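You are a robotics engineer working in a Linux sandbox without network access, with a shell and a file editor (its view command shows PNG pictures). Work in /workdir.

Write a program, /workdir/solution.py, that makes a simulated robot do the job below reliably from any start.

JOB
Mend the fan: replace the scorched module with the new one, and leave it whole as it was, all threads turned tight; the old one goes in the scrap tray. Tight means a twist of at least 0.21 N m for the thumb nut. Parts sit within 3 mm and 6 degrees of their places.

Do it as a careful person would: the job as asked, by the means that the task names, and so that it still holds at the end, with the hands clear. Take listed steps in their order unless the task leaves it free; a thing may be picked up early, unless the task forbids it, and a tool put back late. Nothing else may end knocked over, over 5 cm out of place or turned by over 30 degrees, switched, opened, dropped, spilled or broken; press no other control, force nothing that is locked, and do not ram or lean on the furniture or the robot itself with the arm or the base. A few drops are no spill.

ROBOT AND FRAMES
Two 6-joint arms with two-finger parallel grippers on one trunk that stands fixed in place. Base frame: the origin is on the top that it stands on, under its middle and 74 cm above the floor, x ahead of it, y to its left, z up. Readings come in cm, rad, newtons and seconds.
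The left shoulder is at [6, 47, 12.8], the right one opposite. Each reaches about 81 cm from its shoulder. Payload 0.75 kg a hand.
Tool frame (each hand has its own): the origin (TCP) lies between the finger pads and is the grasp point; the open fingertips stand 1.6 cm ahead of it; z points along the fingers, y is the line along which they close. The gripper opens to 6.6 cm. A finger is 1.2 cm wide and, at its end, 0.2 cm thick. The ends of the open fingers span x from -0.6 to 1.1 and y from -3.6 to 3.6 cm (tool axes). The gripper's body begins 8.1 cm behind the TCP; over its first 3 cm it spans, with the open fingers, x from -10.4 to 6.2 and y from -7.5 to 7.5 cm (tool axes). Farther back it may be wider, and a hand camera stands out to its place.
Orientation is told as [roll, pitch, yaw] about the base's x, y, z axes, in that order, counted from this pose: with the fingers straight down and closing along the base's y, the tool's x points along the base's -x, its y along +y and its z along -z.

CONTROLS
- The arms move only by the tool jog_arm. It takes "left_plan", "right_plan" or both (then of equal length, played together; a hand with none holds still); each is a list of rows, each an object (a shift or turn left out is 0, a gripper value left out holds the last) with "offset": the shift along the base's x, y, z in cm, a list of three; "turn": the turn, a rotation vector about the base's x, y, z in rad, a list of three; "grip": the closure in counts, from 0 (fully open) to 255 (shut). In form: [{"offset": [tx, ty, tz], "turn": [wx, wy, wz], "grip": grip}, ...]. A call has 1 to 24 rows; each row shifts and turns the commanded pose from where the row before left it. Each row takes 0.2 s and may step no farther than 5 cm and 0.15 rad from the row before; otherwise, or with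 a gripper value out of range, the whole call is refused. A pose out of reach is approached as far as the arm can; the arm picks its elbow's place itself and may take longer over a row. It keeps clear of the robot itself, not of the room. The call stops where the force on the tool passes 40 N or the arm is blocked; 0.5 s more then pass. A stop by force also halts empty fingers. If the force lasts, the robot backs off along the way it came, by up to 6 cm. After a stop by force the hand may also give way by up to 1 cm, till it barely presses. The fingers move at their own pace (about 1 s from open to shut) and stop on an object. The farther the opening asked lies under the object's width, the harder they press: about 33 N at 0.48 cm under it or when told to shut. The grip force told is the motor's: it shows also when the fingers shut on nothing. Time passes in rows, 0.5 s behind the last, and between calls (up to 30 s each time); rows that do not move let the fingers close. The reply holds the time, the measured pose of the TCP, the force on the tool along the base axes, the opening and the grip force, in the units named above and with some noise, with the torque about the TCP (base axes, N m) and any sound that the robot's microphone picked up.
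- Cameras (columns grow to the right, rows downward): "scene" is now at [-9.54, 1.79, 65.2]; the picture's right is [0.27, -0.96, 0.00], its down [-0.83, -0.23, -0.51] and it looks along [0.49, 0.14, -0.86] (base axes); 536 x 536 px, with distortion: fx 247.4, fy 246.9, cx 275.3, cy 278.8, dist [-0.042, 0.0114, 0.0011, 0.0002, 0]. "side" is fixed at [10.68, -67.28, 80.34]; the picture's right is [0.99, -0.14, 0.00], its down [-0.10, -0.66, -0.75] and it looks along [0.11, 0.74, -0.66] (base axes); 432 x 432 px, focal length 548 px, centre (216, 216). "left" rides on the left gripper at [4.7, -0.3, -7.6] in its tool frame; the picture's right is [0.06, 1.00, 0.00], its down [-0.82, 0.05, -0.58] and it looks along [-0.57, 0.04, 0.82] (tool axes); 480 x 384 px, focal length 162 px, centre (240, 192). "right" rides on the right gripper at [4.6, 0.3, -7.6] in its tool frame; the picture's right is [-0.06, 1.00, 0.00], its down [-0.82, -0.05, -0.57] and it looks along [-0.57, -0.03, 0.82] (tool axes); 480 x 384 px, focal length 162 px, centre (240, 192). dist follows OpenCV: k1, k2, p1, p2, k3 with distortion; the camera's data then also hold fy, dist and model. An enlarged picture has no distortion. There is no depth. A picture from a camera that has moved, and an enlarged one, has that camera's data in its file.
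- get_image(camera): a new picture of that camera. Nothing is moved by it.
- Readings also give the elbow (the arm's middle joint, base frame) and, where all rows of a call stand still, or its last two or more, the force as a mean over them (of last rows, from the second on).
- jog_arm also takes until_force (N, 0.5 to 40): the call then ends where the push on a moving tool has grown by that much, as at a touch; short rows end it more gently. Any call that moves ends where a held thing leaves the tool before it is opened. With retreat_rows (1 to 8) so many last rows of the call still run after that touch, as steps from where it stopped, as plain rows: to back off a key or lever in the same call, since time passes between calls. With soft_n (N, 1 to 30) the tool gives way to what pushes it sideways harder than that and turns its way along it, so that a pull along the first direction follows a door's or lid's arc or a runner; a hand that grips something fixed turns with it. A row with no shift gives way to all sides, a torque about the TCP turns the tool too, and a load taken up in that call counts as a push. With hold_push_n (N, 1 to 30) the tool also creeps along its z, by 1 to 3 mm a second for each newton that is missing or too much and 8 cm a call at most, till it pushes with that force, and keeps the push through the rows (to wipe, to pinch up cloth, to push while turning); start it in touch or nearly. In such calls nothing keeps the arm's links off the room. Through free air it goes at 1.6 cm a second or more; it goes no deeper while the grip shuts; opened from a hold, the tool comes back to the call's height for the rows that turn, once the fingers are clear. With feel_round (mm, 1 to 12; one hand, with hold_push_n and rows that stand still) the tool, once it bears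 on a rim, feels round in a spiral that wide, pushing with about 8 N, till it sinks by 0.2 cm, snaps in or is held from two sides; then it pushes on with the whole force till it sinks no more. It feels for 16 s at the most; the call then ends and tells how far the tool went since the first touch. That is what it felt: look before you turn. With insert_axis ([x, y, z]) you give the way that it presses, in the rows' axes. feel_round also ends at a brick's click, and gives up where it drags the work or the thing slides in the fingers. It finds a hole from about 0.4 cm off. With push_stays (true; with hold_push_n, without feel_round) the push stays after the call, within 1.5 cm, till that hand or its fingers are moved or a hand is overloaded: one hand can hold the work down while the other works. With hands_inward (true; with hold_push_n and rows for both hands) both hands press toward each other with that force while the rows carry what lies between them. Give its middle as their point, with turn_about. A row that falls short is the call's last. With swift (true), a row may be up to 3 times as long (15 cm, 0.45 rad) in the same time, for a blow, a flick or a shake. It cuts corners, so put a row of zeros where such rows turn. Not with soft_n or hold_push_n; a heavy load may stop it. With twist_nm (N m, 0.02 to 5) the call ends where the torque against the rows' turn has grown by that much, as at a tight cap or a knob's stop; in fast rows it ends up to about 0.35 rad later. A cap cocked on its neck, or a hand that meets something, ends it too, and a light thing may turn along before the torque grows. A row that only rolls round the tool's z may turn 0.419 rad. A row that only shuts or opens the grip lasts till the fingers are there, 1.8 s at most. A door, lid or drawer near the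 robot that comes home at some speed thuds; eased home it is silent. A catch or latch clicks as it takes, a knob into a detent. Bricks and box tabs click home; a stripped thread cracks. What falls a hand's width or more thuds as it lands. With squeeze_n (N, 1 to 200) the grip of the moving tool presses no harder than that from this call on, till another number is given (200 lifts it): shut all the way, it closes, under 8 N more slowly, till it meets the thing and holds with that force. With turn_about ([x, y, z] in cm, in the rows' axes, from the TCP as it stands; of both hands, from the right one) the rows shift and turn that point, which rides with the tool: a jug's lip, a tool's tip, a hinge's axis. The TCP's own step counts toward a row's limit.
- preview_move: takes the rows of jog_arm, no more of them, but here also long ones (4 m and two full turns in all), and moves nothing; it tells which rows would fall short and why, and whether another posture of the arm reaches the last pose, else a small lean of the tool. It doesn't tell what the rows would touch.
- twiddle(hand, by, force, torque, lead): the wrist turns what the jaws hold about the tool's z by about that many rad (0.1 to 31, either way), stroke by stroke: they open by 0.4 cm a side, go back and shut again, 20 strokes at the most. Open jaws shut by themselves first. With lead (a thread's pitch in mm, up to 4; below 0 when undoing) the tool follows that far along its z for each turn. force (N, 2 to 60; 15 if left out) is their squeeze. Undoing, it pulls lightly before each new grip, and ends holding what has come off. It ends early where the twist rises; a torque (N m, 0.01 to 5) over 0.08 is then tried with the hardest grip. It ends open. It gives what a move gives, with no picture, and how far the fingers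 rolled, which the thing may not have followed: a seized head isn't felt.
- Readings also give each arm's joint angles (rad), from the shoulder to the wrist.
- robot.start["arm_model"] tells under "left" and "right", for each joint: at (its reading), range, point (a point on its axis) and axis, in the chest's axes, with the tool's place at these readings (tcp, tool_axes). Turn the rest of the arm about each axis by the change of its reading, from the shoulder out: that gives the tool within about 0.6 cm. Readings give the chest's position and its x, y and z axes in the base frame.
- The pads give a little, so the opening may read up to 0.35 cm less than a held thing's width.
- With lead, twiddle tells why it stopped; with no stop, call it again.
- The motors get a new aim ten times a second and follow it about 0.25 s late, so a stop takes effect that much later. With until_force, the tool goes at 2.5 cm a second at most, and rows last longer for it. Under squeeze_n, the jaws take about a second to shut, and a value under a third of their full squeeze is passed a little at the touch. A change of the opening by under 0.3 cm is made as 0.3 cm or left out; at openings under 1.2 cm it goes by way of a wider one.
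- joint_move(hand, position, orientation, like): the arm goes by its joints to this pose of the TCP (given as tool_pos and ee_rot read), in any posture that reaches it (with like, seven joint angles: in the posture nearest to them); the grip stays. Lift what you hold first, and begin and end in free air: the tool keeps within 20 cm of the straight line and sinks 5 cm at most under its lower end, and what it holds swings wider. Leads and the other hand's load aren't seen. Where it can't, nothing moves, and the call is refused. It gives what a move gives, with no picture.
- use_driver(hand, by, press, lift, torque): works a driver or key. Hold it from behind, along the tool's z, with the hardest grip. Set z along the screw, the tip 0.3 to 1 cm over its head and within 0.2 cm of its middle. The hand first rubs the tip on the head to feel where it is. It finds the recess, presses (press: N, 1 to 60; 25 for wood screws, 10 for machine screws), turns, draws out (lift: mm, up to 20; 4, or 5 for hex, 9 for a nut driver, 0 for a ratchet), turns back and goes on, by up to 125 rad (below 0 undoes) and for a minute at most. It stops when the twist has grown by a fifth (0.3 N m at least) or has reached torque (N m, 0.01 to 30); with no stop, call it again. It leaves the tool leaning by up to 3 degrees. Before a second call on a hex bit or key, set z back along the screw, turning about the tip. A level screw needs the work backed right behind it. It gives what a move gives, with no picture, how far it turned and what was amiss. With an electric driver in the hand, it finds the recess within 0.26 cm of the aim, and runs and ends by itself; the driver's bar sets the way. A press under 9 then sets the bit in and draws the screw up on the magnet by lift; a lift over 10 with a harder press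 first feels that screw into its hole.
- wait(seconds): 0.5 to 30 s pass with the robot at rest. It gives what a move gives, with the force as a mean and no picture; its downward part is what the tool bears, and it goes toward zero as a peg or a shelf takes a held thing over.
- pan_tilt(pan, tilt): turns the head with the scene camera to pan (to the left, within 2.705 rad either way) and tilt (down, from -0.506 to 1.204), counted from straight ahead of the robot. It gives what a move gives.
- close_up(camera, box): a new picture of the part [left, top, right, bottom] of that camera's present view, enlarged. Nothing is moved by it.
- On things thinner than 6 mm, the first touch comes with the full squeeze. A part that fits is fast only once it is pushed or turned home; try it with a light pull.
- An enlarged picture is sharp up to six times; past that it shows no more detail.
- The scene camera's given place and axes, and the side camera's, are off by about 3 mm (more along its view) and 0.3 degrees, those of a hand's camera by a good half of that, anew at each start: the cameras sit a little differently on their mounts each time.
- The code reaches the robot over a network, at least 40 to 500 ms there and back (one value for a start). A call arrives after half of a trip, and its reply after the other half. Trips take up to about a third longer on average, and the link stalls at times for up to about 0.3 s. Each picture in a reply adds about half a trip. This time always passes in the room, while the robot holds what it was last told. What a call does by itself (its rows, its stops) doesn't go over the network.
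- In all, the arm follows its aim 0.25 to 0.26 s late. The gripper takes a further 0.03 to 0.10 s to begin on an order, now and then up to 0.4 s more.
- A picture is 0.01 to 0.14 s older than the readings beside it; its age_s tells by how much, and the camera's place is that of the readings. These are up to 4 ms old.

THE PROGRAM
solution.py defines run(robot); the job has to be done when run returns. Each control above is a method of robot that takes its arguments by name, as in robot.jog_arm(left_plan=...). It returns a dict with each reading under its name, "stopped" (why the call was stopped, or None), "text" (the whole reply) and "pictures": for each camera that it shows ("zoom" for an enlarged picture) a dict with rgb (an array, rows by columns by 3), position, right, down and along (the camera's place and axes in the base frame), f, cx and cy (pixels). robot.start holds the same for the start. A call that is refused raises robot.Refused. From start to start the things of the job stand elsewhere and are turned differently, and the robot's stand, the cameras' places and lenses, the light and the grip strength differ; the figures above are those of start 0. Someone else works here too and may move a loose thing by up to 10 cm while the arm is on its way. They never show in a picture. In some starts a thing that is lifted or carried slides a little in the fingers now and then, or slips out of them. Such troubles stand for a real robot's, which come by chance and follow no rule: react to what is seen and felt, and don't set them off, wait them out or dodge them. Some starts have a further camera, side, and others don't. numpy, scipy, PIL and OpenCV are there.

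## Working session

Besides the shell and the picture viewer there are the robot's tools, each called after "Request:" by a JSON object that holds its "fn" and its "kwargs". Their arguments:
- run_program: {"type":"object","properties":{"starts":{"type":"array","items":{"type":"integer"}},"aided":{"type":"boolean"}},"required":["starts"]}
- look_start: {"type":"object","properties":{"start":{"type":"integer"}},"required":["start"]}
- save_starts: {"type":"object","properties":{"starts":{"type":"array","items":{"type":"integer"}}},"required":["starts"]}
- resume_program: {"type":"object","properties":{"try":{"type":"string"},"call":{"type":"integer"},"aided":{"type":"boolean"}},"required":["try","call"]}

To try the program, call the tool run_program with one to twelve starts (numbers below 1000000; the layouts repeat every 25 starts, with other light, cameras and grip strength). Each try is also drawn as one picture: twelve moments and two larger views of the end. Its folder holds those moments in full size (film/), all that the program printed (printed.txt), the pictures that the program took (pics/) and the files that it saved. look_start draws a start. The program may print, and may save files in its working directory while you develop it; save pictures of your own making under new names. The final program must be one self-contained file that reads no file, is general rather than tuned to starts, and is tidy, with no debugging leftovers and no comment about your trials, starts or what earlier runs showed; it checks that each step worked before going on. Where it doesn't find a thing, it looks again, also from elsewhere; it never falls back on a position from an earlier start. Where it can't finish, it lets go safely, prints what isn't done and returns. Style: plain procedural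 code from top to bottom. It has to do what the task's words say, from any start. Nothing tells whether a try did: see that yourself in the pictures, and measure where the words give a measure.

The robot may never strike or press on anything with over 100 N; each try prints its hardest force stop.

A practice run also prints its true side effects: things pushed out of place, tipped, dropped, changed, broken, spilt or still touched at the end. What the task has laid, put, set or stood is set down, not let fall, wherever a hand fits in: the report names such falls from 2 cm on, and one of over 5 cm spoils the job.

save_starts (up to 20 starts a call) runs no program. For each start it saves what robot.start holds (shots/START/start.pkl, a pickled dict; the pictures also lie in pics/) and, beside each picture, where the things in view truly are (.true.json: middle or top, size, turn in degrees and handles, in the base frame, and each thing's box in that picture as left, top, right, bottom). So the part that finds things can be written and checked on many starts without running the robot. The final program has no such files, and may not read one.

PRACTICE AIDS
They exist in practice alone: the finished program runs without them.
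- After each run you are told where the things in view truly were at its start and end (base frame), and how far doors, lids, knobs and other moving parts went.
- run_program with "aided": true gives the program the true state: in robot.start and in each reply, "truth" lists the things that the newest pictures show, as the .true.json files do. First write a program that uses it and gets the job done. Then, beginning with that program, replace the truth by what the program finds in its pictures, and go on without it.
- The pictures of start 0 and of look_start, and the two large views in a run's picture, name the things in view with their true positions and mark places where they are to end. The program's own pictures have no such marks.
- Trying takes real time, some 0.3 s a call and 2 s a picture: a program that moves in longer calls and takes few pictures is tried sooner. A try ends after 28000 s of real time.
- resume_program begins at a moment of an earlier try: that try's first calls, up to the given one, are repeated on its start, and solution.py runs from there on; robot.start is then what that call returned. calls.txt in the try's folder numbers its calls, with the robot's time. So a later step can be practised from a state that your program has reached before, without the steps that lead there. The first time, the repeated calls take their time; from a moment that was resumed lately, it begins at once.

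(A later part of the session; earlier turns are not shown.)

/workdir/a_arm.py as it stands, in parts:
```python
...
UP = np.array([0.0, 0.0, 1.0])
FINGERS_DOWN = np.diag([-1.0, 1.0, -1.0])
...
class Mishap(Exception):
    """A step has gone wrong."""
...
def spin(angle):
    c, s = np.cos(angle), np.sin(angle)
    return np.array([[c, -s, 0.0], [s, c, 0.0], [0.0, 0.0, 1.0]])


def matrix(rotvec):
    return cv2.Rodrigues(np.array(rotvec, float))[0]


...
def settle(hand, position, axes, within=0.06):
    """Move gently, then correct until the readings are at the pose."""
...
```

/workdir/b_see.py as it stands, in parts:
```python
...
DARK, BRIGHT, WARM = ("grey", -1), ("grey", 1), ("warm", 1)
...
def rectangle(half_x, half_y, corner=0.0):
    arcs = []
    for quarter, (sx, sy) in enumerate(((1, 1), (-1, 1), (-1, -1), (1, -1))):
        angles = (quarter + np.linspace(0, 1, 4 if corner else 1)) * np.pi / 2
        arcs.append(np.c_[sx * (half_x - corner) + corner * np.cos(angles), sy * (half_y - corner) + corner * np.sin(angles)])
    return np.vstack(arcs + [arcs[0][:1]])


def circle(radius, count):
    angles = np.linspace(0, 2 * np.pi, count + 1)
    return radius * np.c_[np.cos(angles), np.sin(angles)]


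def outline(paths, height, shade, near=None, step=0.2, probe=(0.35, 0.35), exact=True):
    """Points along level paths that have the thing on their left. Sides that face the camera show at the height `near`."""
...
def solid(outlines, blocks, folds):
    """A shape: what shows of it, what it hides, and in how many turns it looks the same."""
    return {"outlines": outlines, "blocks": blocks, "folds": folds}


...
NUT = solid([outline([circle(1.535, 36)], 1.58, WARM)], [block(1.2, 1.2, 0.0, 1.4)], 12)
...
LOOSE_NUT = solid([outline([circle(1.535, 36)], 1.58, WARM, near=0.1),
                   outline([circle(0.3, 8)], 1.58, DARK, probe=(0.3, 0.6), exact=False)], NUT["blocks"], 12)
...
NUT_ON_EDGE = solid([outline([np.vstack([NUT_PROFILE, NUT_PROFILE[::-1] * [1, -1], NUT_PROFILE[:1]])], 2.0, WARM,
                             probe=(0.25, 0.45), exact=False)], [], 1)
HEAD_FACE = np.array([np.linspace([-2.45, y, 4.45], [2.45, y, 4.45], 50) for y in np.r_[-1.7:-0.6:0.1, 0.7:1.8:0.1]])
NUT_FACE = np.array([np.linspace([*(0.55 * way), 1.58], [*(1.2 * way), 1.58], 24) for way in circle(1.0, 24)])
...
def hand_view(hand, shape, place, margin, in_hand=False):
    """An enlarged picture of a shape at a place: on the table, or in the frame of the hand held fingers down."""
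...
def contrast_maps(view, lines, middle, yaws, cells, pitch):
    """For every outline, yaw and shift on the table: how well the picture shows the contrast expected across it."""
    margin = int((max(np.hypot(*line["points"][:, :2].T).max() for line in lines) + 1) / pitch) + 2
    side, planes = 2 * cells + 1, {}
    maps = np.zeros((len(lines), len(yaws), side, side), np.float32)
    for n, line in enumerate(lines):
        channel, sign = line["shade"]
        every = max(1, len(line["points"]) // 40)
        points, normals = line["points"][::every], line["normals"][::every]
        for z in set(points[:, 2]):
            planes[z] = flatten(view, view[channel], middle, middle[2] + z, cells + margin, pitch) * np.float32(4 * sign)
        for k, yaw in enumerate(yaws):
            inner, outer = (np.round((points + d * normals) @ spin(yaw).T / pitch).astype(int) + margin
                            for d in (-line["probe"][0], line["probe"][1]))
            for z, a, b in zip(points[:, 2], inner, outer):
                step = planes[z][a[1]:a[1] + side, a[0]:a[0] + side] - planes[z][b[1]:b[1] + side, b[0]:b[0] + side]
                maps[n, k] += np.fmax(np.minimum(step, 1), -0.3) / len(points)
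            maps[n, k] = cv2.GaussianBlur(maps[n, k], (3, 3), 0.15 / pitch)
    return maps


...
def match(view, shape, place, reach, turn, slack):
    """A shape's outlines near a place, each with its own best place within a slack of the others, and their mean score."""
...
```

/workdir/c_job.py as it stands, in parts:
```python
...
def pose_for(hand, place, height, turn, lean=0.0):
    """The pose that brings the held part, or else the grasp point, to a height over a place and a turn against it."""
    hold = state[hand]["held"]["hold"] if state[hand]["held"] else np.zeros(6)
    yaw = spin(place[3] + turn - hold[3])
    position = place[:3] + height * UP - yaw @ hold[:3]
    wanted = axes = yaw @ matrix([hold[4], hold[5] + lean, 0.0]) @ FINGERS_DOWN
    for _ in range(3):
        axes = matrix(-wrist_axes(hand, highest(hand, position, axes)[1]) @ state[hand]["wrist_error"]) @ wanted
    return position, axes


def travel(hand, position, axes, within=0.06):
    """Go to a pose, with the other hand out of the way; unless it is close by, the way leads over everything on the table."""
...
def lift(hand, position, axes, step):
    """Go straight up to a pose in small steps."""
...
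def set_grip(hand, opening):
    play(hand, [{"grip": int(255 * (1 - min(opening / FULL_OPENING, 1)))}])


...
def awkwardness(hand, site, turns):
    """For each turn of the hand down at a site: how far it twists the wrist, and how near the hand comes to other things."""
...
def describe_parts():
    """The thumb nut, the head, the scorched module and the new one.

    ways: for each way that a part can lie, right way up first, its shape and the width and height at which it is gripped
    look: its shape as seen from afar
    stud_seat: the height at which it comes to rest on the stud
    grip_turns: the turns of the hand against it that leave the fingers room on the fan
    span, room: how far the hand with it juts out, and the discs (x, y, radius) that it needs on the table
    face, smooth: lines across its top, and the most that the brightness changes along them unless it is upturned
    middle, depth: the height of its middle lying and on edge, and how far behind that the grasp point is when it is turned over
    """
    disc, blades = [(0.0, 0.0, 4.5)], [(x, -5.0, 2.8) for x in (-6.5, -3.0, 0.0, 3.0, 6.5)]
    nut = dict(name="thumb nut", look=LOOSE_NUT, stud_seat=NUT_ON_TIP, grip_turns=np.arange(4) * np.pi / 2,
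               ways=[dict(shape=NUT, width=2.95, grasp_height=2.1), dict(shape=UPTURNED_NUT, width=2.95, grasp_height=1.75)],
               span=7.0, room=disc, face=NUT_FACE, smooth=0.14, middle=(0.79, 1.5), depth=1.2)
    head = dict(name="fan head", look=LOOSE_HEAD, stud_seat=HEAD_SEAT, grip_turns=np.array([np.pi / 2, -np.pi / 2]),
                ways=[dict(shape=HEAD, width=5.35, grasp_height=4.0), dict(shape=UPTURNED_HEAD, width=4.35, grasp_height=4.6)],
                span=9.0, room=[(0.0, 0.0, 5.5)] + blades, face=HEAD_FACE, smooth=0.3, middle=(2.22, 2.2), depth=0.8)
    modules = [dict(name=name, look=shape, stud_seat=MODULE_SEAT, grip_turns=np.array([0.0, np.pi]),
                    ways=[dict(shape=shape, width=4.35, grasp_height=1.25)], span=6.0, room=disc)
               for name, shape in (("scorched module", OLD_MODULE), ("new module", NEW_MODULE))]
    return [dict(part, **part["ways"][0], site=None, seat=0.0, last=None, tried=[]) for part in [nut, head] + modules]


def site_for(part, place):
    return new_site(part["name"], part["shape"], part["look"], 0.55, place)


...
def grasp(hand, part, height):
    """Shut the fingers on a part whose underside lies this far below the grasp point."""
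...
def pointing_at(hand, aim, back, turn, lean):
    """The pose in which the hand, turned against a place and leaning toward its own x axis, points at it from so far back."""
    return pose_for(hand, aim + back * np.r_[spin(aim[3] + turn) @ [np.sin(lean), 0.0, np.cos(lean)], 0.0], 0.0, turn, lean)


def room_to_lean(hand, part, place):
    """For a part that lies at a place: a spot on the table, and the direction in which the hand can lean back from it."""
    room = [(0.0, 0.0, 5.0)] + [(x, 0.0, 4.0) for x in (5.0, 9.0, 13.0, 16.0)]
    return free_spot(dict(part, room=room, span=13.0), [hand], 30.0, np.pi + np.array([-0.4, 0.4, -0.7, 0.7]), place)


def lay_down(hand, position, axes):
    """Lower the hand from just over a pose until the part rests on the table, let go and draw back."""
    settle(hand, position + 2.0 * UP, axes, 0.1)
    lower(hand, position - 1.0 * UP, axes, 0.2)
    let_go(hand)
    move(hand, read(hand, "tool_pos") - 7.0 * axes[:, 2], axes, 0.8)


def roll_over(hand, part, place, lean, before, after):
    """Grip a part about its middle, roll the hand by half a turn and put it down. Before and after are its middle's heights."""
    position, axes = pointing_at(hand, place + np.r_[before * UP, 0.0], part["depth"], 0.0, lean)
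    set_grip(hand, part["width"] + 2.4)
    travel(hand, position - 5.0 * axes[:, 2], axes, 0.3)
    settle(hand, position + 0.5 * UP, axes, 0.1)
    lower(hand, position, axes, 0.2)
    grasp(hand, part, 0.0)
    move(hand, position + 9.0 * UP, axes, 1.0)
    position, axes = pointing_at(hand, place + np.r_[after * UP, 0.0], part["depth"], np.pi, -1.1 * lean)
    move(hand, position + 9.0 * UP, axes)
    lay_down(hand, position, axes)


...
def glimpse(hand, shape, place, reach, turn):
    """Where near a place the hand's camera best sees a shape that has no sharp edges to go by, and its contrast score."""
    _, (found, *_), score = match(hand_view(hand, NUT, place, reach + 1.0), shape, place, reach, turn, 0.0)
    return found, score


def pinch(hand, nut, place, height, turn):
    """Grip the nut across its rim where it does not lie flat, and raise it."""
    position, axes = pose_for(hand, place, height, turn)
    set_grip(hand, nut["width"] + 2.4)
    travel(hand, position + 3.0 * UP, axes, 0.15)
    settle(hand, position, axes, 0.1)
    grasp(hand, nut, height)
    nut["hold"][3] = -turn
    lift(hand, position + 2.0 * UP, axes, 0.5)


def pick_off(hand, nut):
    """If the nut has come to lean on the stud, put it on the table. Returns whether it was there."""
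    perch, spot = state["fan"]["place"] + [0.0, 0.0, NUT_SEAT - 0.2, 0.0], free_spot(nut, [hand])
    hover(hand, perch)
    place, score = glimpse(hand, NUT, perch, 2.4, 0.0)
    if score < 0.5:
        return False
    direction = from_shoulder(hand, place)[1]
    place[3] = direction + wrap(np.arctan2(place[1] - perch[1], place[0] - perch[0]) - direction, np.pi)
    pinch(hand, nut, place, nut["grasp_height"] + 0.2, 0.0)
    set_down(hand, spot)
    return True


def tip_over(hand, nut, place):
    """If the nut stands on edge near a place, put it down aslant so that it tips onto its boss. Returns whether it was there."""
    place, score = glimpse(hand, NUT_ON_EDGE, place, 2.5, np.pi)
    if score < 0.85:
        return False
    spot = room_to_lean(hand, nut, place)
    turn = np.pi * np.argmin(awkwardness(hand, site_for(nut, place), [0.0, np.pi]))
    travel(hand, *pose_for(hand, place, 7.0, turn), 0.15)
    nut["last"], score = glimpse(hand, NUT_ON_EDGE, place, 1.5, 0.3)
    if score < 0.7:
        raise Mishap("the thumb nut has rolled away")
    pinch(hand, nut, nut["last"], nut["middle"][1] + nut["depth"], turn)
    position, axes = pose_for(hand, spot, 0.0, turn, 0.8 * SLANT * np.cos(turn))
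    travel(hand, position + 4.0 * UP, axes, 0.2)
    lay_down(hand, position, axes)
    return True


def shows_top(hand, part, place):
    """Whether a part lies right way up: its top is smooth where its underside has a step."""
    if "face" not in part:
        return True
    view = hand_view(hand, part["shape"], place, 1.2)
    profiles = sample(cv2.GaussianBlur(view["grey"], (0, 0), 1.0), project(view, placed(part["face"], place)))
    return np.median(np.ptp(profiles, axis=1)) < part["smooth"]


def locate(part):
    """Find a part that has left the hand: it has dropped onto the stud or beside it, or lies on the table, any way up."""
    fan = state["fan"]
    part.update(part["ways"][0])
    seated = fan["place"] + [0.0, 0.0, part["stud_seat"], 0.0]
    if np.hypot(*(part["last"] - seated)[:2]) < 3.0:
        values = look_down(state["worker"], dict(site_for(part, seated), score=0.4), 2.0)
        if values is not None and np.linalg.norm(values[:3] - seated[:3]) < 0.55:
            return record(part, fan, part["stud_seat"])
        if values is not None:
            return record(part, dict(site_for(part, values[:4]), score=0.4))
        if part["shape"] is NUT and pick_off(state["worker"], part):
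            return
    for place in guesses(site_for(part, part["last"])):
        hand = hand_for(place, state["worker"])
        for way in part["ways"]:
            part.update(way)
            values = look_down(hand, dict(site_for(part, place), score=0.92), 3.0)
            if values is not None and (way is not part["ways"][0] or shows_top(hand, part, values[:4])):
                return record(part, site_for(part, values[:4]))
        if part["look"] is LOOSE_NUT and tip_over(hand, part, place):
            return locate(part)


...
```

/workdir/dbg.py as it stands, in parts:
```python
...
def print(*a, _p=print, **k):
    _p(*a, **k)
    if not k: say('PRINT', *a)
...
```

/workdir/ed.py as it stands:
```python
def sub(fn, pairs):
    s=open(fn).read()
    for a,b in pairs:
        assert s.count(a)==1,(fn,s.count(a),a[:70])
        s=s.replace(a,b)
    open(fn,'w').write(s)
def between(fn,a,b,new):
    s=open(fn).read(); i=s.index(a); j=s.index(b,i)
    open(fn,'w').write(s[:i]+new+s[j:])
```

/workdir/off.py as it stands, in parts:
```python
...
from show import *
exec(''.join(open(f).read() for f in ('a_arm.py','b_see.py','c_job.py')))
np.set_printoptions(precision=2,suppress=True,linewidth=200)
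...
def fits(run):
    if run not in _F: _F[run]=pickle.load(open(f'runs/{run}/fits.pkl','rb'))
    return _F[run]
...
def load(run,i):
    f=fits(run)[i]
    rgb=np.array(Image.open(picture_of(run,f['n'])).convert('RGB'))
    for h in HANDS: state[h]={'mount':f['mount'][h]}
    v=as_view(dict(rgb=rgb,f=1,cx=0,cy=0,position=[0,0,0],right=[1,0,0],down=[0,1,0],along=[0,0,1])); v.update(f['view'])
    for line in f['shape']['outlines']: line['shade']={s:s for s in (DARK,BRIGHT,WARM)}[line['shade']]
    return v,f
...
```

View /workdir/v/m.png

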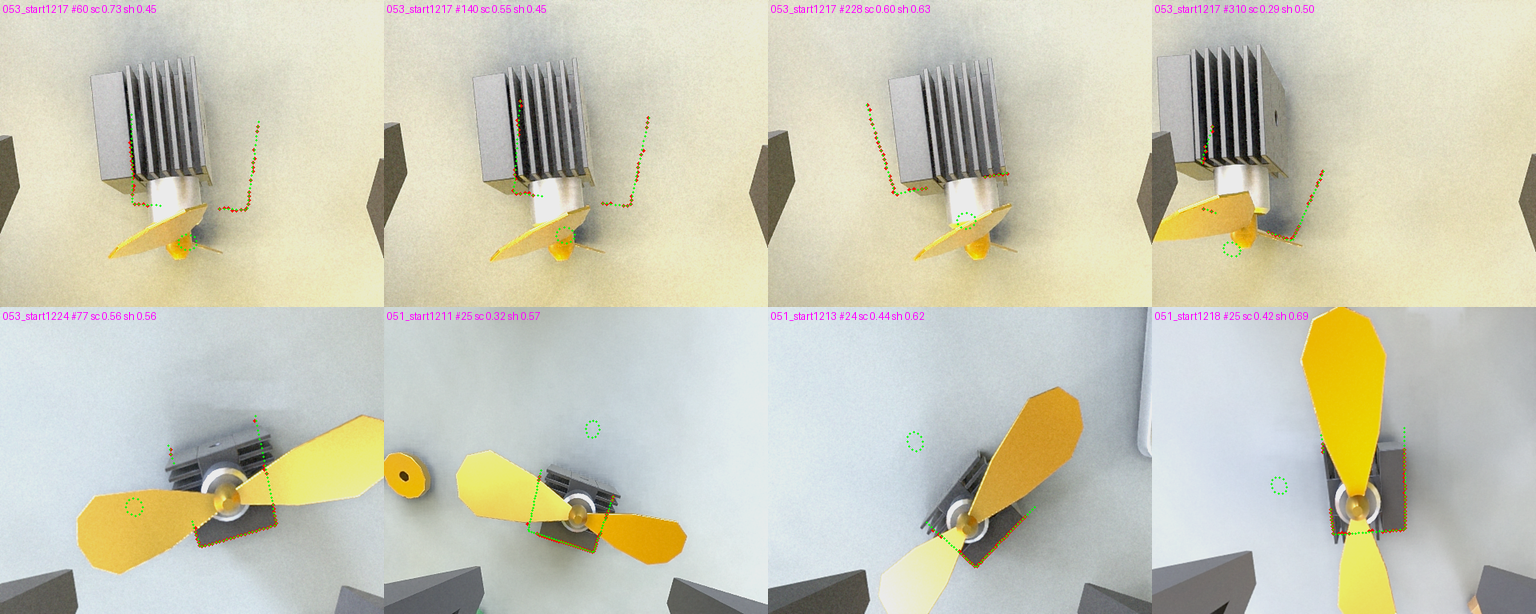

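```bash
cd /workdir && cat > /tmp/e6.py <<'EOF'
from ed import *
sub('b_see.py', [('''HEAD_FACE = ''', '''BLADE = np.array([[0.6, 1.5], [1.5, 5.8], [0.6, 7.5], [-0.6, 7.5], [-1.5, 5.8], [-0.6, 1.5]])
HEAD_ON_BACK = solid([outline([BLADE, -BLADE], 7.2, WARM, probe=(0.6, 0.8), exact=False)], [], 2)
HEAD_ON_SIDE = solid([outline([rectangle(2.22, 3.0)], 4.8, DARK, near=2.0, probe=(0.6, 0.9), exact=False),
                      outline([circle(0.5, 12) + [0.0, -4.8]], 5.9, WARM, probe=(0.4, 4.0), exact=False)], [], 1)
HEAD_FACE = ''')])
sub('c_job.py', [
('''    """The pose that brings the held part, or else the grasp point, to a height over a place and a turn against it."""
''', '''    """The pose that brings the held part, or else the grasp point, to a height over a place and a turn against it.

    With a lean, the hand's body is tipped toward the place's x axis.
    """
'''),
('''yaw @ matrix([hold[4], hold[5] + lean, 0.0]) @ FINGERS_DOWN''', '''matrix(lean * spin(place[3])[:, 1]) @ yaw @ matrix([*hold[4:], 0.0]) @ FINGERS_DOWN'''),
('''turned against a place and leaning toward its own x axis, points at it from so far back."""
    return pose_for(hand, aim + back * np.r_[spin(aim[3] + turn) @''', '''turned against a place and leaning toward its x axis, points at it from so far back."""
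    return pose_for(hand, aim + back * np.r_[spin(aim[3]) @'''),
('np.pi, -1.1 * lean)', 'np.pi, 1.1 * lean)'),
('- 7.0 * axes[:, 2], axes, 0.8)', '- 8.0 * axes[:, 2], axes, 0.8)'),
('''        if part["look"] is LOOSE_NUT and tip_over(hand, part, place):''', '''        if any(tip_over(hand, part, place, **way) for way in part["toppled"]):'''),
('''middle=(0.79, 1.5), depth=1.2)''', '''middle=(0.79, 1.5), depth=1.2,
               toppled=[dict(shape=NUT_ON_EDGE, width=2.95, height=2.7, turn=0.0, lean=0.58)])'''),
('''middle=(2.22, 2.2), depth=0.8)''', '''middle=(2.22, 2.2), depth=0.8,
                toppled=[dict(shape=shape, width=4.44, height=height, turn=np.pi / 2, lean=0.9)
                         for shape, height in ((HEAD_ON_BACK, 3.8), (HEAD_ON_SIDE, 5.3))])'''),
('''span=6.0, room=disc)''', '''span=6.0, room=disc, toppled=[])'''),
('''    look: its shape as seen from afar
''', '''    toppled: for each way that it can stand on edge, its shape, how it is gripped then and the lean from which it tips over
    look: its shape as seen from afar
'''),
('''    pinch(hand, nut, place, nut["grasp_height"] + 0.2, 0.0)''', '''    pinch(hand, nut, place, nut["grasp_height"] + 0.2, 0.0)'''),
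('match(hand_view(hand, NUT, place, reach + 1.0), shape', 'match(hand_view(hand, NUT, place, reach + size), shape'),
('''and its contrast score."""
    _, (found''', '''and its contrast score."""
    size = max(np.hypot(*line["points"][:, :2].T).max() for line in shape["outlines"])
    _, (found'''),
])
between('c_job.py', 'def pinch(', 'def pick_off(', '''def pinch(hand, part, place, height, turn):
    """Grip a part that does not lie flat, and raise it."""
    position, axes = pose_for(hand, place, height, turn)
    set_grip(hand, part["width"] + 2.4)
    travel(hand, position + 5.0 * UP, axes, 0.15)
    settle(hand, position, axes, 0.1)
    grasp(hand, part, height)
    lift(hand, position + 2.0 * UP, axes, 0.5)


''')
between('c_job.py', 'def tip_over(', 'def shows_top(', '''def tip_over(hand, part, place, shape, width, height, turn, lean):
    """If a part stands on edge near a place, put it down aslant, so that it tips over. Returns whether it was there."""
    place, score = glimpse(hand, shape, place, 4.0, np.pi)
    if score < 0.85:
        return False
    spot = room_to_lean(hand, part, place)
    turn += np.pi * np.argmin(awkwardness(hand, site_for(part, place), [turn, turn + np.pi]))
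    travel(hand, *pose_for(hand, place, 3 * height, turn), 0.15)
    part["last"], score = glimpse(hand, shape, place, 1.5, 0.3)
    if score < 0.7:
        raise Mishap(f"the {part['name']} is no longer where it stood")
    part["width"] = width
    pinch(hand, part, part["last"], height, turn)
    position, axes = pose_for(hand, spot, 0.0, turn, lean)
    travel(hand, position + 4.0 * UP, axes, 0.2)
    lay_down(hand, position, axes)
    return True


''')
sub('b_see.py', [('''    margin = int((max(np.hypot(*line["points"][:, :2].T).max() for line in lines) + 1) / pitch) + 2''',
'''    margin = int(max(np.hypot(*line["points"][:, :2].T).max() + line["probe"][1] for line in lines) / pitch) + 3''')])
EOF
python /tmp/e6.py; cat > t17.py <<'EOF'
from off import *
import sys
items=[];lab=[]
for run in sys.argv[1:]:
    last=None;cnt={}
    for i,f in enumerate(fits(run)):
        t=f['truth'].get('stove fan head')
        if t and t['centre'][2]<6 and np.hypot(*(f['prior'][:2]-t['centre'][:2]))<5 and f['view']['tcp'][2]>13 and abs(f['prior'][2])<.4 and last!=f['n'] and f['args'][0]>=3:
            last=f['n']; key=(t['tilt']//45,t['centre'][2]); cnt[key]=cnt.get(key,0)+1
            if cnt[key]>4: continue
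            v,f=load(run,i); out=''
            for S in (HEAD_ON_BACK,HEAD_ON_SIDE):
                _,(p,*_),sc=match(v,S,f['prior'][:4],4.0,np.pi,0.0)
                _,(p,*_),sc2=match(v,S,p,1.0,0.3,0.0); out+=f' | {p[:2]-t["centre"][:2]} {np.degrees(p[3])%360:.0f} {sc:.2f} {sc2:.2f}'
            print(run[4:],i,t['tilt'],t['centre'][2],t['yaw'],out)
EOF
python t17.py 053_start1217 053_start1224 051_start1211 051_start1213 051_start1218 053_start1207 053_start1204
```

```text
start1217 51 0 2.2 -104.0  | [-2.37  1.31] 342 0.55 0.46 | [ 2.26 -1.19] 256 0.97 0.97
start1217 60 90 4.5 -20.0  | [0.59 2.96] 195 0.36 0.31 | [-2.16  1.46] 64 0.84 0.84
start1217 63 90 4.5 -20.0  | [0.59 2.96] 195 0.37 0.31 | [-2.91  0.09] 87 0.78 0.78
start1217 140 90 4.5 -20.0  | [0.67 2.84] 195 0.35 0.31 | [-2.2   1.34] 64 0.83 0.83
start1217 143 90 4.5 -20.0  | [0.67 2.96] 195 0.36 0.30 | [-2.83  0.09] 87 0.78 0.77
start1224 68 0 2.2 -85.0  | [-0.07 -2.06] 21 0.42 0.30 | [ 2.68 -0.31] 269 0.92 0.92
start1224 77 90 4.0 1.0  | [ 0.39 -0.2 ] 91 0.94 0.98 | [ 0.64 -0.45] 251 0.91 0.91
start1224 80 90 4.0 1.0  | [ 0.39 -0.2 ] 268 0.92 0.95 | [ 0.77 -0.45] 251 0.92 0.92
start1224 87 90 4.0 1.0  | [ 0.21 -0.38] 270 0.71 0.89 | [ 0.21 -0.75] 256 0.81 0.92
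start1224 90 90 4.0 1.0  | [ 0.09 -0.38] 270 0.72 0.86 | [ 0.21 -0.75] 256 0.82 0.92
start1211 25 90 4.0 91.0  | [-0.47 -0.06] 187 1.00 1.00 | [ 0.15 -0.43] 182 0.87 0.87
start1211 26 90 4.0 91.0  | [-0.47  0.57] 5 0.86 0.98 | [-0.22  1.44] 2 0.81 0.79
start1211 27 90 4.0 91.0  | [-0.35 -0.06] 184 0.75 0.75 | [ 1.78 -0.43] 207 0.90 0.89
start1211 28 90 4.0 91.0  | [-0.6   0.19] 184 1.00 1.00 | [0.03 0.57] 351 0.88 0.88
start1213 24 90 4.0 38.0  | [-0.55 -0.2 ] 124 0.93 0.90 | [ 0.08 -0.45] 127 0.86 0.89
start1213 25 90 4.0 38.0  | [-0.8 -0.7] 127 0.99 1.00 | [-0.92 -1.07] 116 0.94 0.94
start1213 26 90 4.0 38.0  | [-1.42 -0.95] 130 0.85 0.95 | [-1.3  -1.57] 141 0.90 0.90
start1213 27 90 4.0 38.0  | [-0.92 -0.7 ] 307 0.86 1.00 | [ 0.45 -1.95] 161 0.80 0.79
start1218 25 90 4.0 87.0  | [0.23 0.23] 356 0.72 0.91 | [ 0.1  -1.02] 173 0.78 0.76
start1218 26 90 4.0 87.0  | [0.23 0.48] 176 1.00 1.00 | [0.6  0.73] 348 0.86 0.85
start1218 27 90 4.0 87.0  | [0.23 0.48] 176 1.00 1.00 | [ 0.73 -0.02] 176 0.86 0.85
start1218 28 90 4.0 87.0  | [0.35 0.61] 176 1.00 1.00 | [1.85 0.23] 316 0.88 0.88
start1207 51 0 2.2 -91.0  | [-2.97  1.47] 349 0.45 0.49 | [ 1.91 -0.16] 266 0.91 0.91
start1207 58 179 2.2 94.0  | [-2.24  1.55] 171 0.29 0.33 | [1.76 0.3 ] 294 0.82 0.81
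start1207 59 179 2.2 94.0  | [-2.24  1.55] 171 0.28 0.32 | [1.63 0.18] 294 0.81 0.80
start1207 67 0 2.2 137.0  | [3.09 0.27] 223 0.57 0.50 | [-1.41 -1.73] 135 0.90 0.90
start1204 57 0 2.2 67.0  | [ 0.36 -2.1 ] 334 0.64 0.77 | [-0.76  0.77] 123 0.91 0.92
start1204 64 179 2.2 158.0  | [-2.62 -1.99] 69 0.47 0.56 | [0.38 1.76] 337 0.93 0.93
start1204 65 179 2.2 158.0  | [-2.5  -1.99] 69 0.49 0.57 | [0.38 1.76] 337 0.93 0.93
start1204 66 179 2.2 158.0  | [-2.65 -2.29] 71 0.57 0.49 | [0.72 1.84] 337 0.84 0.84
start1204 73 0 2.2 -95.0  | [-2.64  2.3 ] 347 0.47 0.55 | [1.98 0.05] 267 0.90 0.90
```

```bash
cd /workdir && ls && wc -l a_arm.py b_see.py c_job.py && diff old/v26/b_see.py b_see.py; diff old/v26/c_job.py c_job.py; diff old/v26/a_arm.py a_arm.py
```

```text
a_arm.py
b_see.py
c_job.py
dbg.py
dropview.py
ed.py
exp.py
exp2.py
exp3.py
exp_back.py
exp_drop.py
exp_edge.py
exp_flip.py
exp_res.py
exp_stud.py
kin0.py
lib0.py
lib1.py
mk.sh
mont.py
moves.txt
mv.sh
off.py
old
pics
plot.py
refit.py
runs
shots
show.py
sm.py
solution.py
start0
summ.py
t1.py
t10.py
t11.py
t12.py
t13.py
t14.py
t15.py
t16.py
t17.py
t2.py
t3.py
t4.py
t5.py
t6.py
t7.py
t8.py
t9.py
tfind.py
tg.sh
tile.py
tq.sh
tr.sh
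trace.txt
ttray.py
v
vis0.py
  224 a_arm.py
  357 b_see.py
  835 c_job.py
 1416 total
70a71,74
> BLADE = np.array([[0.6, 1.5], [1.5, 5.8], [0.6, 7.5], [-0.6, 7.5], [-1.5, 5.8], [-0.6, 1.5]])
> HEAD_ON_BACK = solid([outline([BLADE, -BLADE], 7.2, WARM, probe=(0.6, 0.8), exact=False)], [], 2)
> HEAD_ON_SIDE = solid([outline([rectangle(2.22, 3.0)], 4.8, DARK, near=2.0, probe=(0.6, 0.9), exact=False),
>                       outline([circle(0.5, 12) + [0.0, -4.8]], 5.9, WARM, probe=(0.4, 4.0), exact=False)], [], 1)
222c226
<     margin = int((max(np.hypot(*line["points"][:, :2].T).max() for line in lines) + 1) / pitch) + 2
---
>     margin = int(max(np.hypot(*line["points"][:, :2].T).max() + line["probe"][1] for line in lines) / pitch) + 3
39c39,42
<     """The pose that brings the held part, or else the grasp point, to a height over a place and a turn against it."""
---
>     """The pose that brings the held part, or else the grasp point, to a height over a place and a turn against it.
> 
>     With a lean, the hand's body is tipped toward the place's x axis.
>     """
43c46
<     wanted = axes = yaw @ matrix([hold[4], hold[5] + lean, 0.0]) @ FINGERS_DOWN
---
>     wanted = axes = matrix(lean * spin(place[3])[:, 1]) @ yaw @ matrix([*hold[4:], 0.0]) @ FINGERS_DOWN
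322a326
>     toppled: for each way that it can stand on edge, its shape, how it is gripped then and the lean from which it tips over
333c337,338
<                span=7.0, room=disc, face=NUT_FACE, smooth=0.14, middle=(0.79, 1.5), depth=1.2)
---
>                span=7.0, room=disc, face=NUT_FACE, smooth=0.14, middle=(0.79, 1.5), depth=1.2,
>                toppled=[dict(shape=NUT_ON_EDGE, width=2.95, height=2.7, turn=0.0, lean=0.58)])
336c341,343
<                 span=9.0, room=[(0.0, 0.0, 5.5)] + blades, face=HEAD_FACE, smooth=0.3, middle=(2.22, 2.2), depth=0.8)
---
>                 span=9.0, room=[(0.0, 0.0, 5.5)] + blades, face=HEAD_FACE, smooth=0.3, middle=(2.22, 2.2), depth=0.8,
>                 toppled=[dict(shape=shape, width=4.44, height=height, turn=np.pi / 2, lean=0.9)
>                          for shape, height in ((HEAD_ON_BACK, 3.8), (HEAD_ON_SIDE, 5.3))])
338c345
<                     ways=[dict(shape=shape, width=4.35, grasp_height=1.25)], span=6.0, room=disc)
---
>                     ways=[dict(shape=shape, width=4.35, grasp_height=1.25)], span=6.0, room=disc, toppled=[])
445,446c452,453
<     """The pose in which the hand, turned against a place and leaning toward its own x axis, points at it from so far back."""
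<     return pose_for(hand, aim + back * np.r_[spin(aim[3] + turn) @ [np.sin(lean), 0.0, np.cos(lean)], 0.0], 0.0, turn, lean)
---
>     """The pose in which the hand, turned against a place and leaning toward its x axis, points at it from so far back."""
>     return pose_for(hand, aim + back * np.r_[spin(aim[3]) @ [np.sin(lean), 0.0, np.cos(lean)], 0.0], 0.0, turn, lean)
460c467
<     move(hand, read(hand, "tool_pos") - 7.0 * axes[:, 2], axes, 0.8)
---
>     move(hand, read(hand, "tool_pos") - 8.0 * axes[:, 2], axes, 0.8)
472c479
<     position, axes = pointing_at(hand, place + np.r_[after * UP, 0.0], part["depth"], np.pi, -1.1 * lean)
---
>     position, axes = pointing_at(hand, place + np.r_[after * UP, 0.0], part["depth"], np.pi, 1.1 * lean)
521c528,529
<     _, (found, *_), score = match(hand_view(hand, NUT, place, reach + 1.0), shape, place, reach, turn, 0.0)
---
>     size = max(np.hypot(*line["points"][:, :2].T).max() for line in shape["outlines"])
>     _, (found, *_), score = match(hand_view(hand, NUT, place, reach + size), shape, place, reach, turn, 0.0)
525,526c533,534
< def pinch(hand, nut, place, height, turn):
<     """Grip the nut across its rim where it does not lie flat, and raise it."""
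---
> def pinch(hand, part, place, height, turn):
>     """Grip a part that does not lie flat, and raise it."""
528,529c536,537
<     set_grip(hand, nut["width"] + 2.4)
<     travel(hand, position + 3.0 * UP, axes, 0.15)
---
>     set_grip(hand, part["width"] + 2.4)
>     travel(hand, position + 5.0 * UP, axes, 0.15)
531,532c539
<     grasp(hand, nut, height)
<     nut["hold"][3] = -turn
---
>     grasp(hand, part, height)
550,552c557,559
< def tip_over(hand, nut, place):
<     """If the nut stands on edge near a place, put it down aslant so that it tips onto its boss. Returns whether it was there."""
<     place, score = glimpse(hand, NUT_ON_EDGE, place, 2.5, np.pi)
---
> def tip_over(hand, part, place, shape, width, height, turn, lean):
>     """If a part stands on edge near a place, put it down aslant, so that it tips over. Returns whether it was there."""
>     place, score = glimpse(hand, shape, place, 4.0, np.pi)
555,558c562,565
<     spot = room_to_lean(hand, nut, place)
<     turn = np.pi * np.argmin(awkwardness(hand, site_for(nut, place), [0.0, np.pi]))
<     travel(hand, *pose_for(hand, place, 7.0, turn), 0.15)
<     nut["last"], score = glimpse(hand, NUT_ON_EDGE, place, 1.5, 0.3)
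---
>     spot = room_to_lean(hand, part, place)
>     turn += np.pi * np.argmin(awkwardness(hand, site_for(part, place), [turn, turn + np.pi]))
>     travel(hand, *pose_for(hand, place, 3 * height, turn), 0.15)
>     part["last"], score = glimpse(hand, shape, place, 1.5, 0.3)
560,562c567,570
<         raise Mishap("the thumb nut has rolled away")
<     pinch(hand, nut, nut["last"], nut["middle"][1] + nut["depth"], turn)
<     position, axes = pose_for(hand, spot, 0.0, turn, 0.8 * SLANT * np.cos(turn))
---
>         raise Mishap(f"the {part['name']} is no longer where it stood")
>     part["width"] = width
>     pinch(hand, part, part["last"], height, turn)
>     position, axes = pose_for(hand, spot, 0.0, turn, lean)
597c605
<         if part["look"] is LOOSE_NUT and tip_over(hand, part, place):
---
>         if any(tip_over(hand, part, place, **way) for way in part["toppled"]):
```

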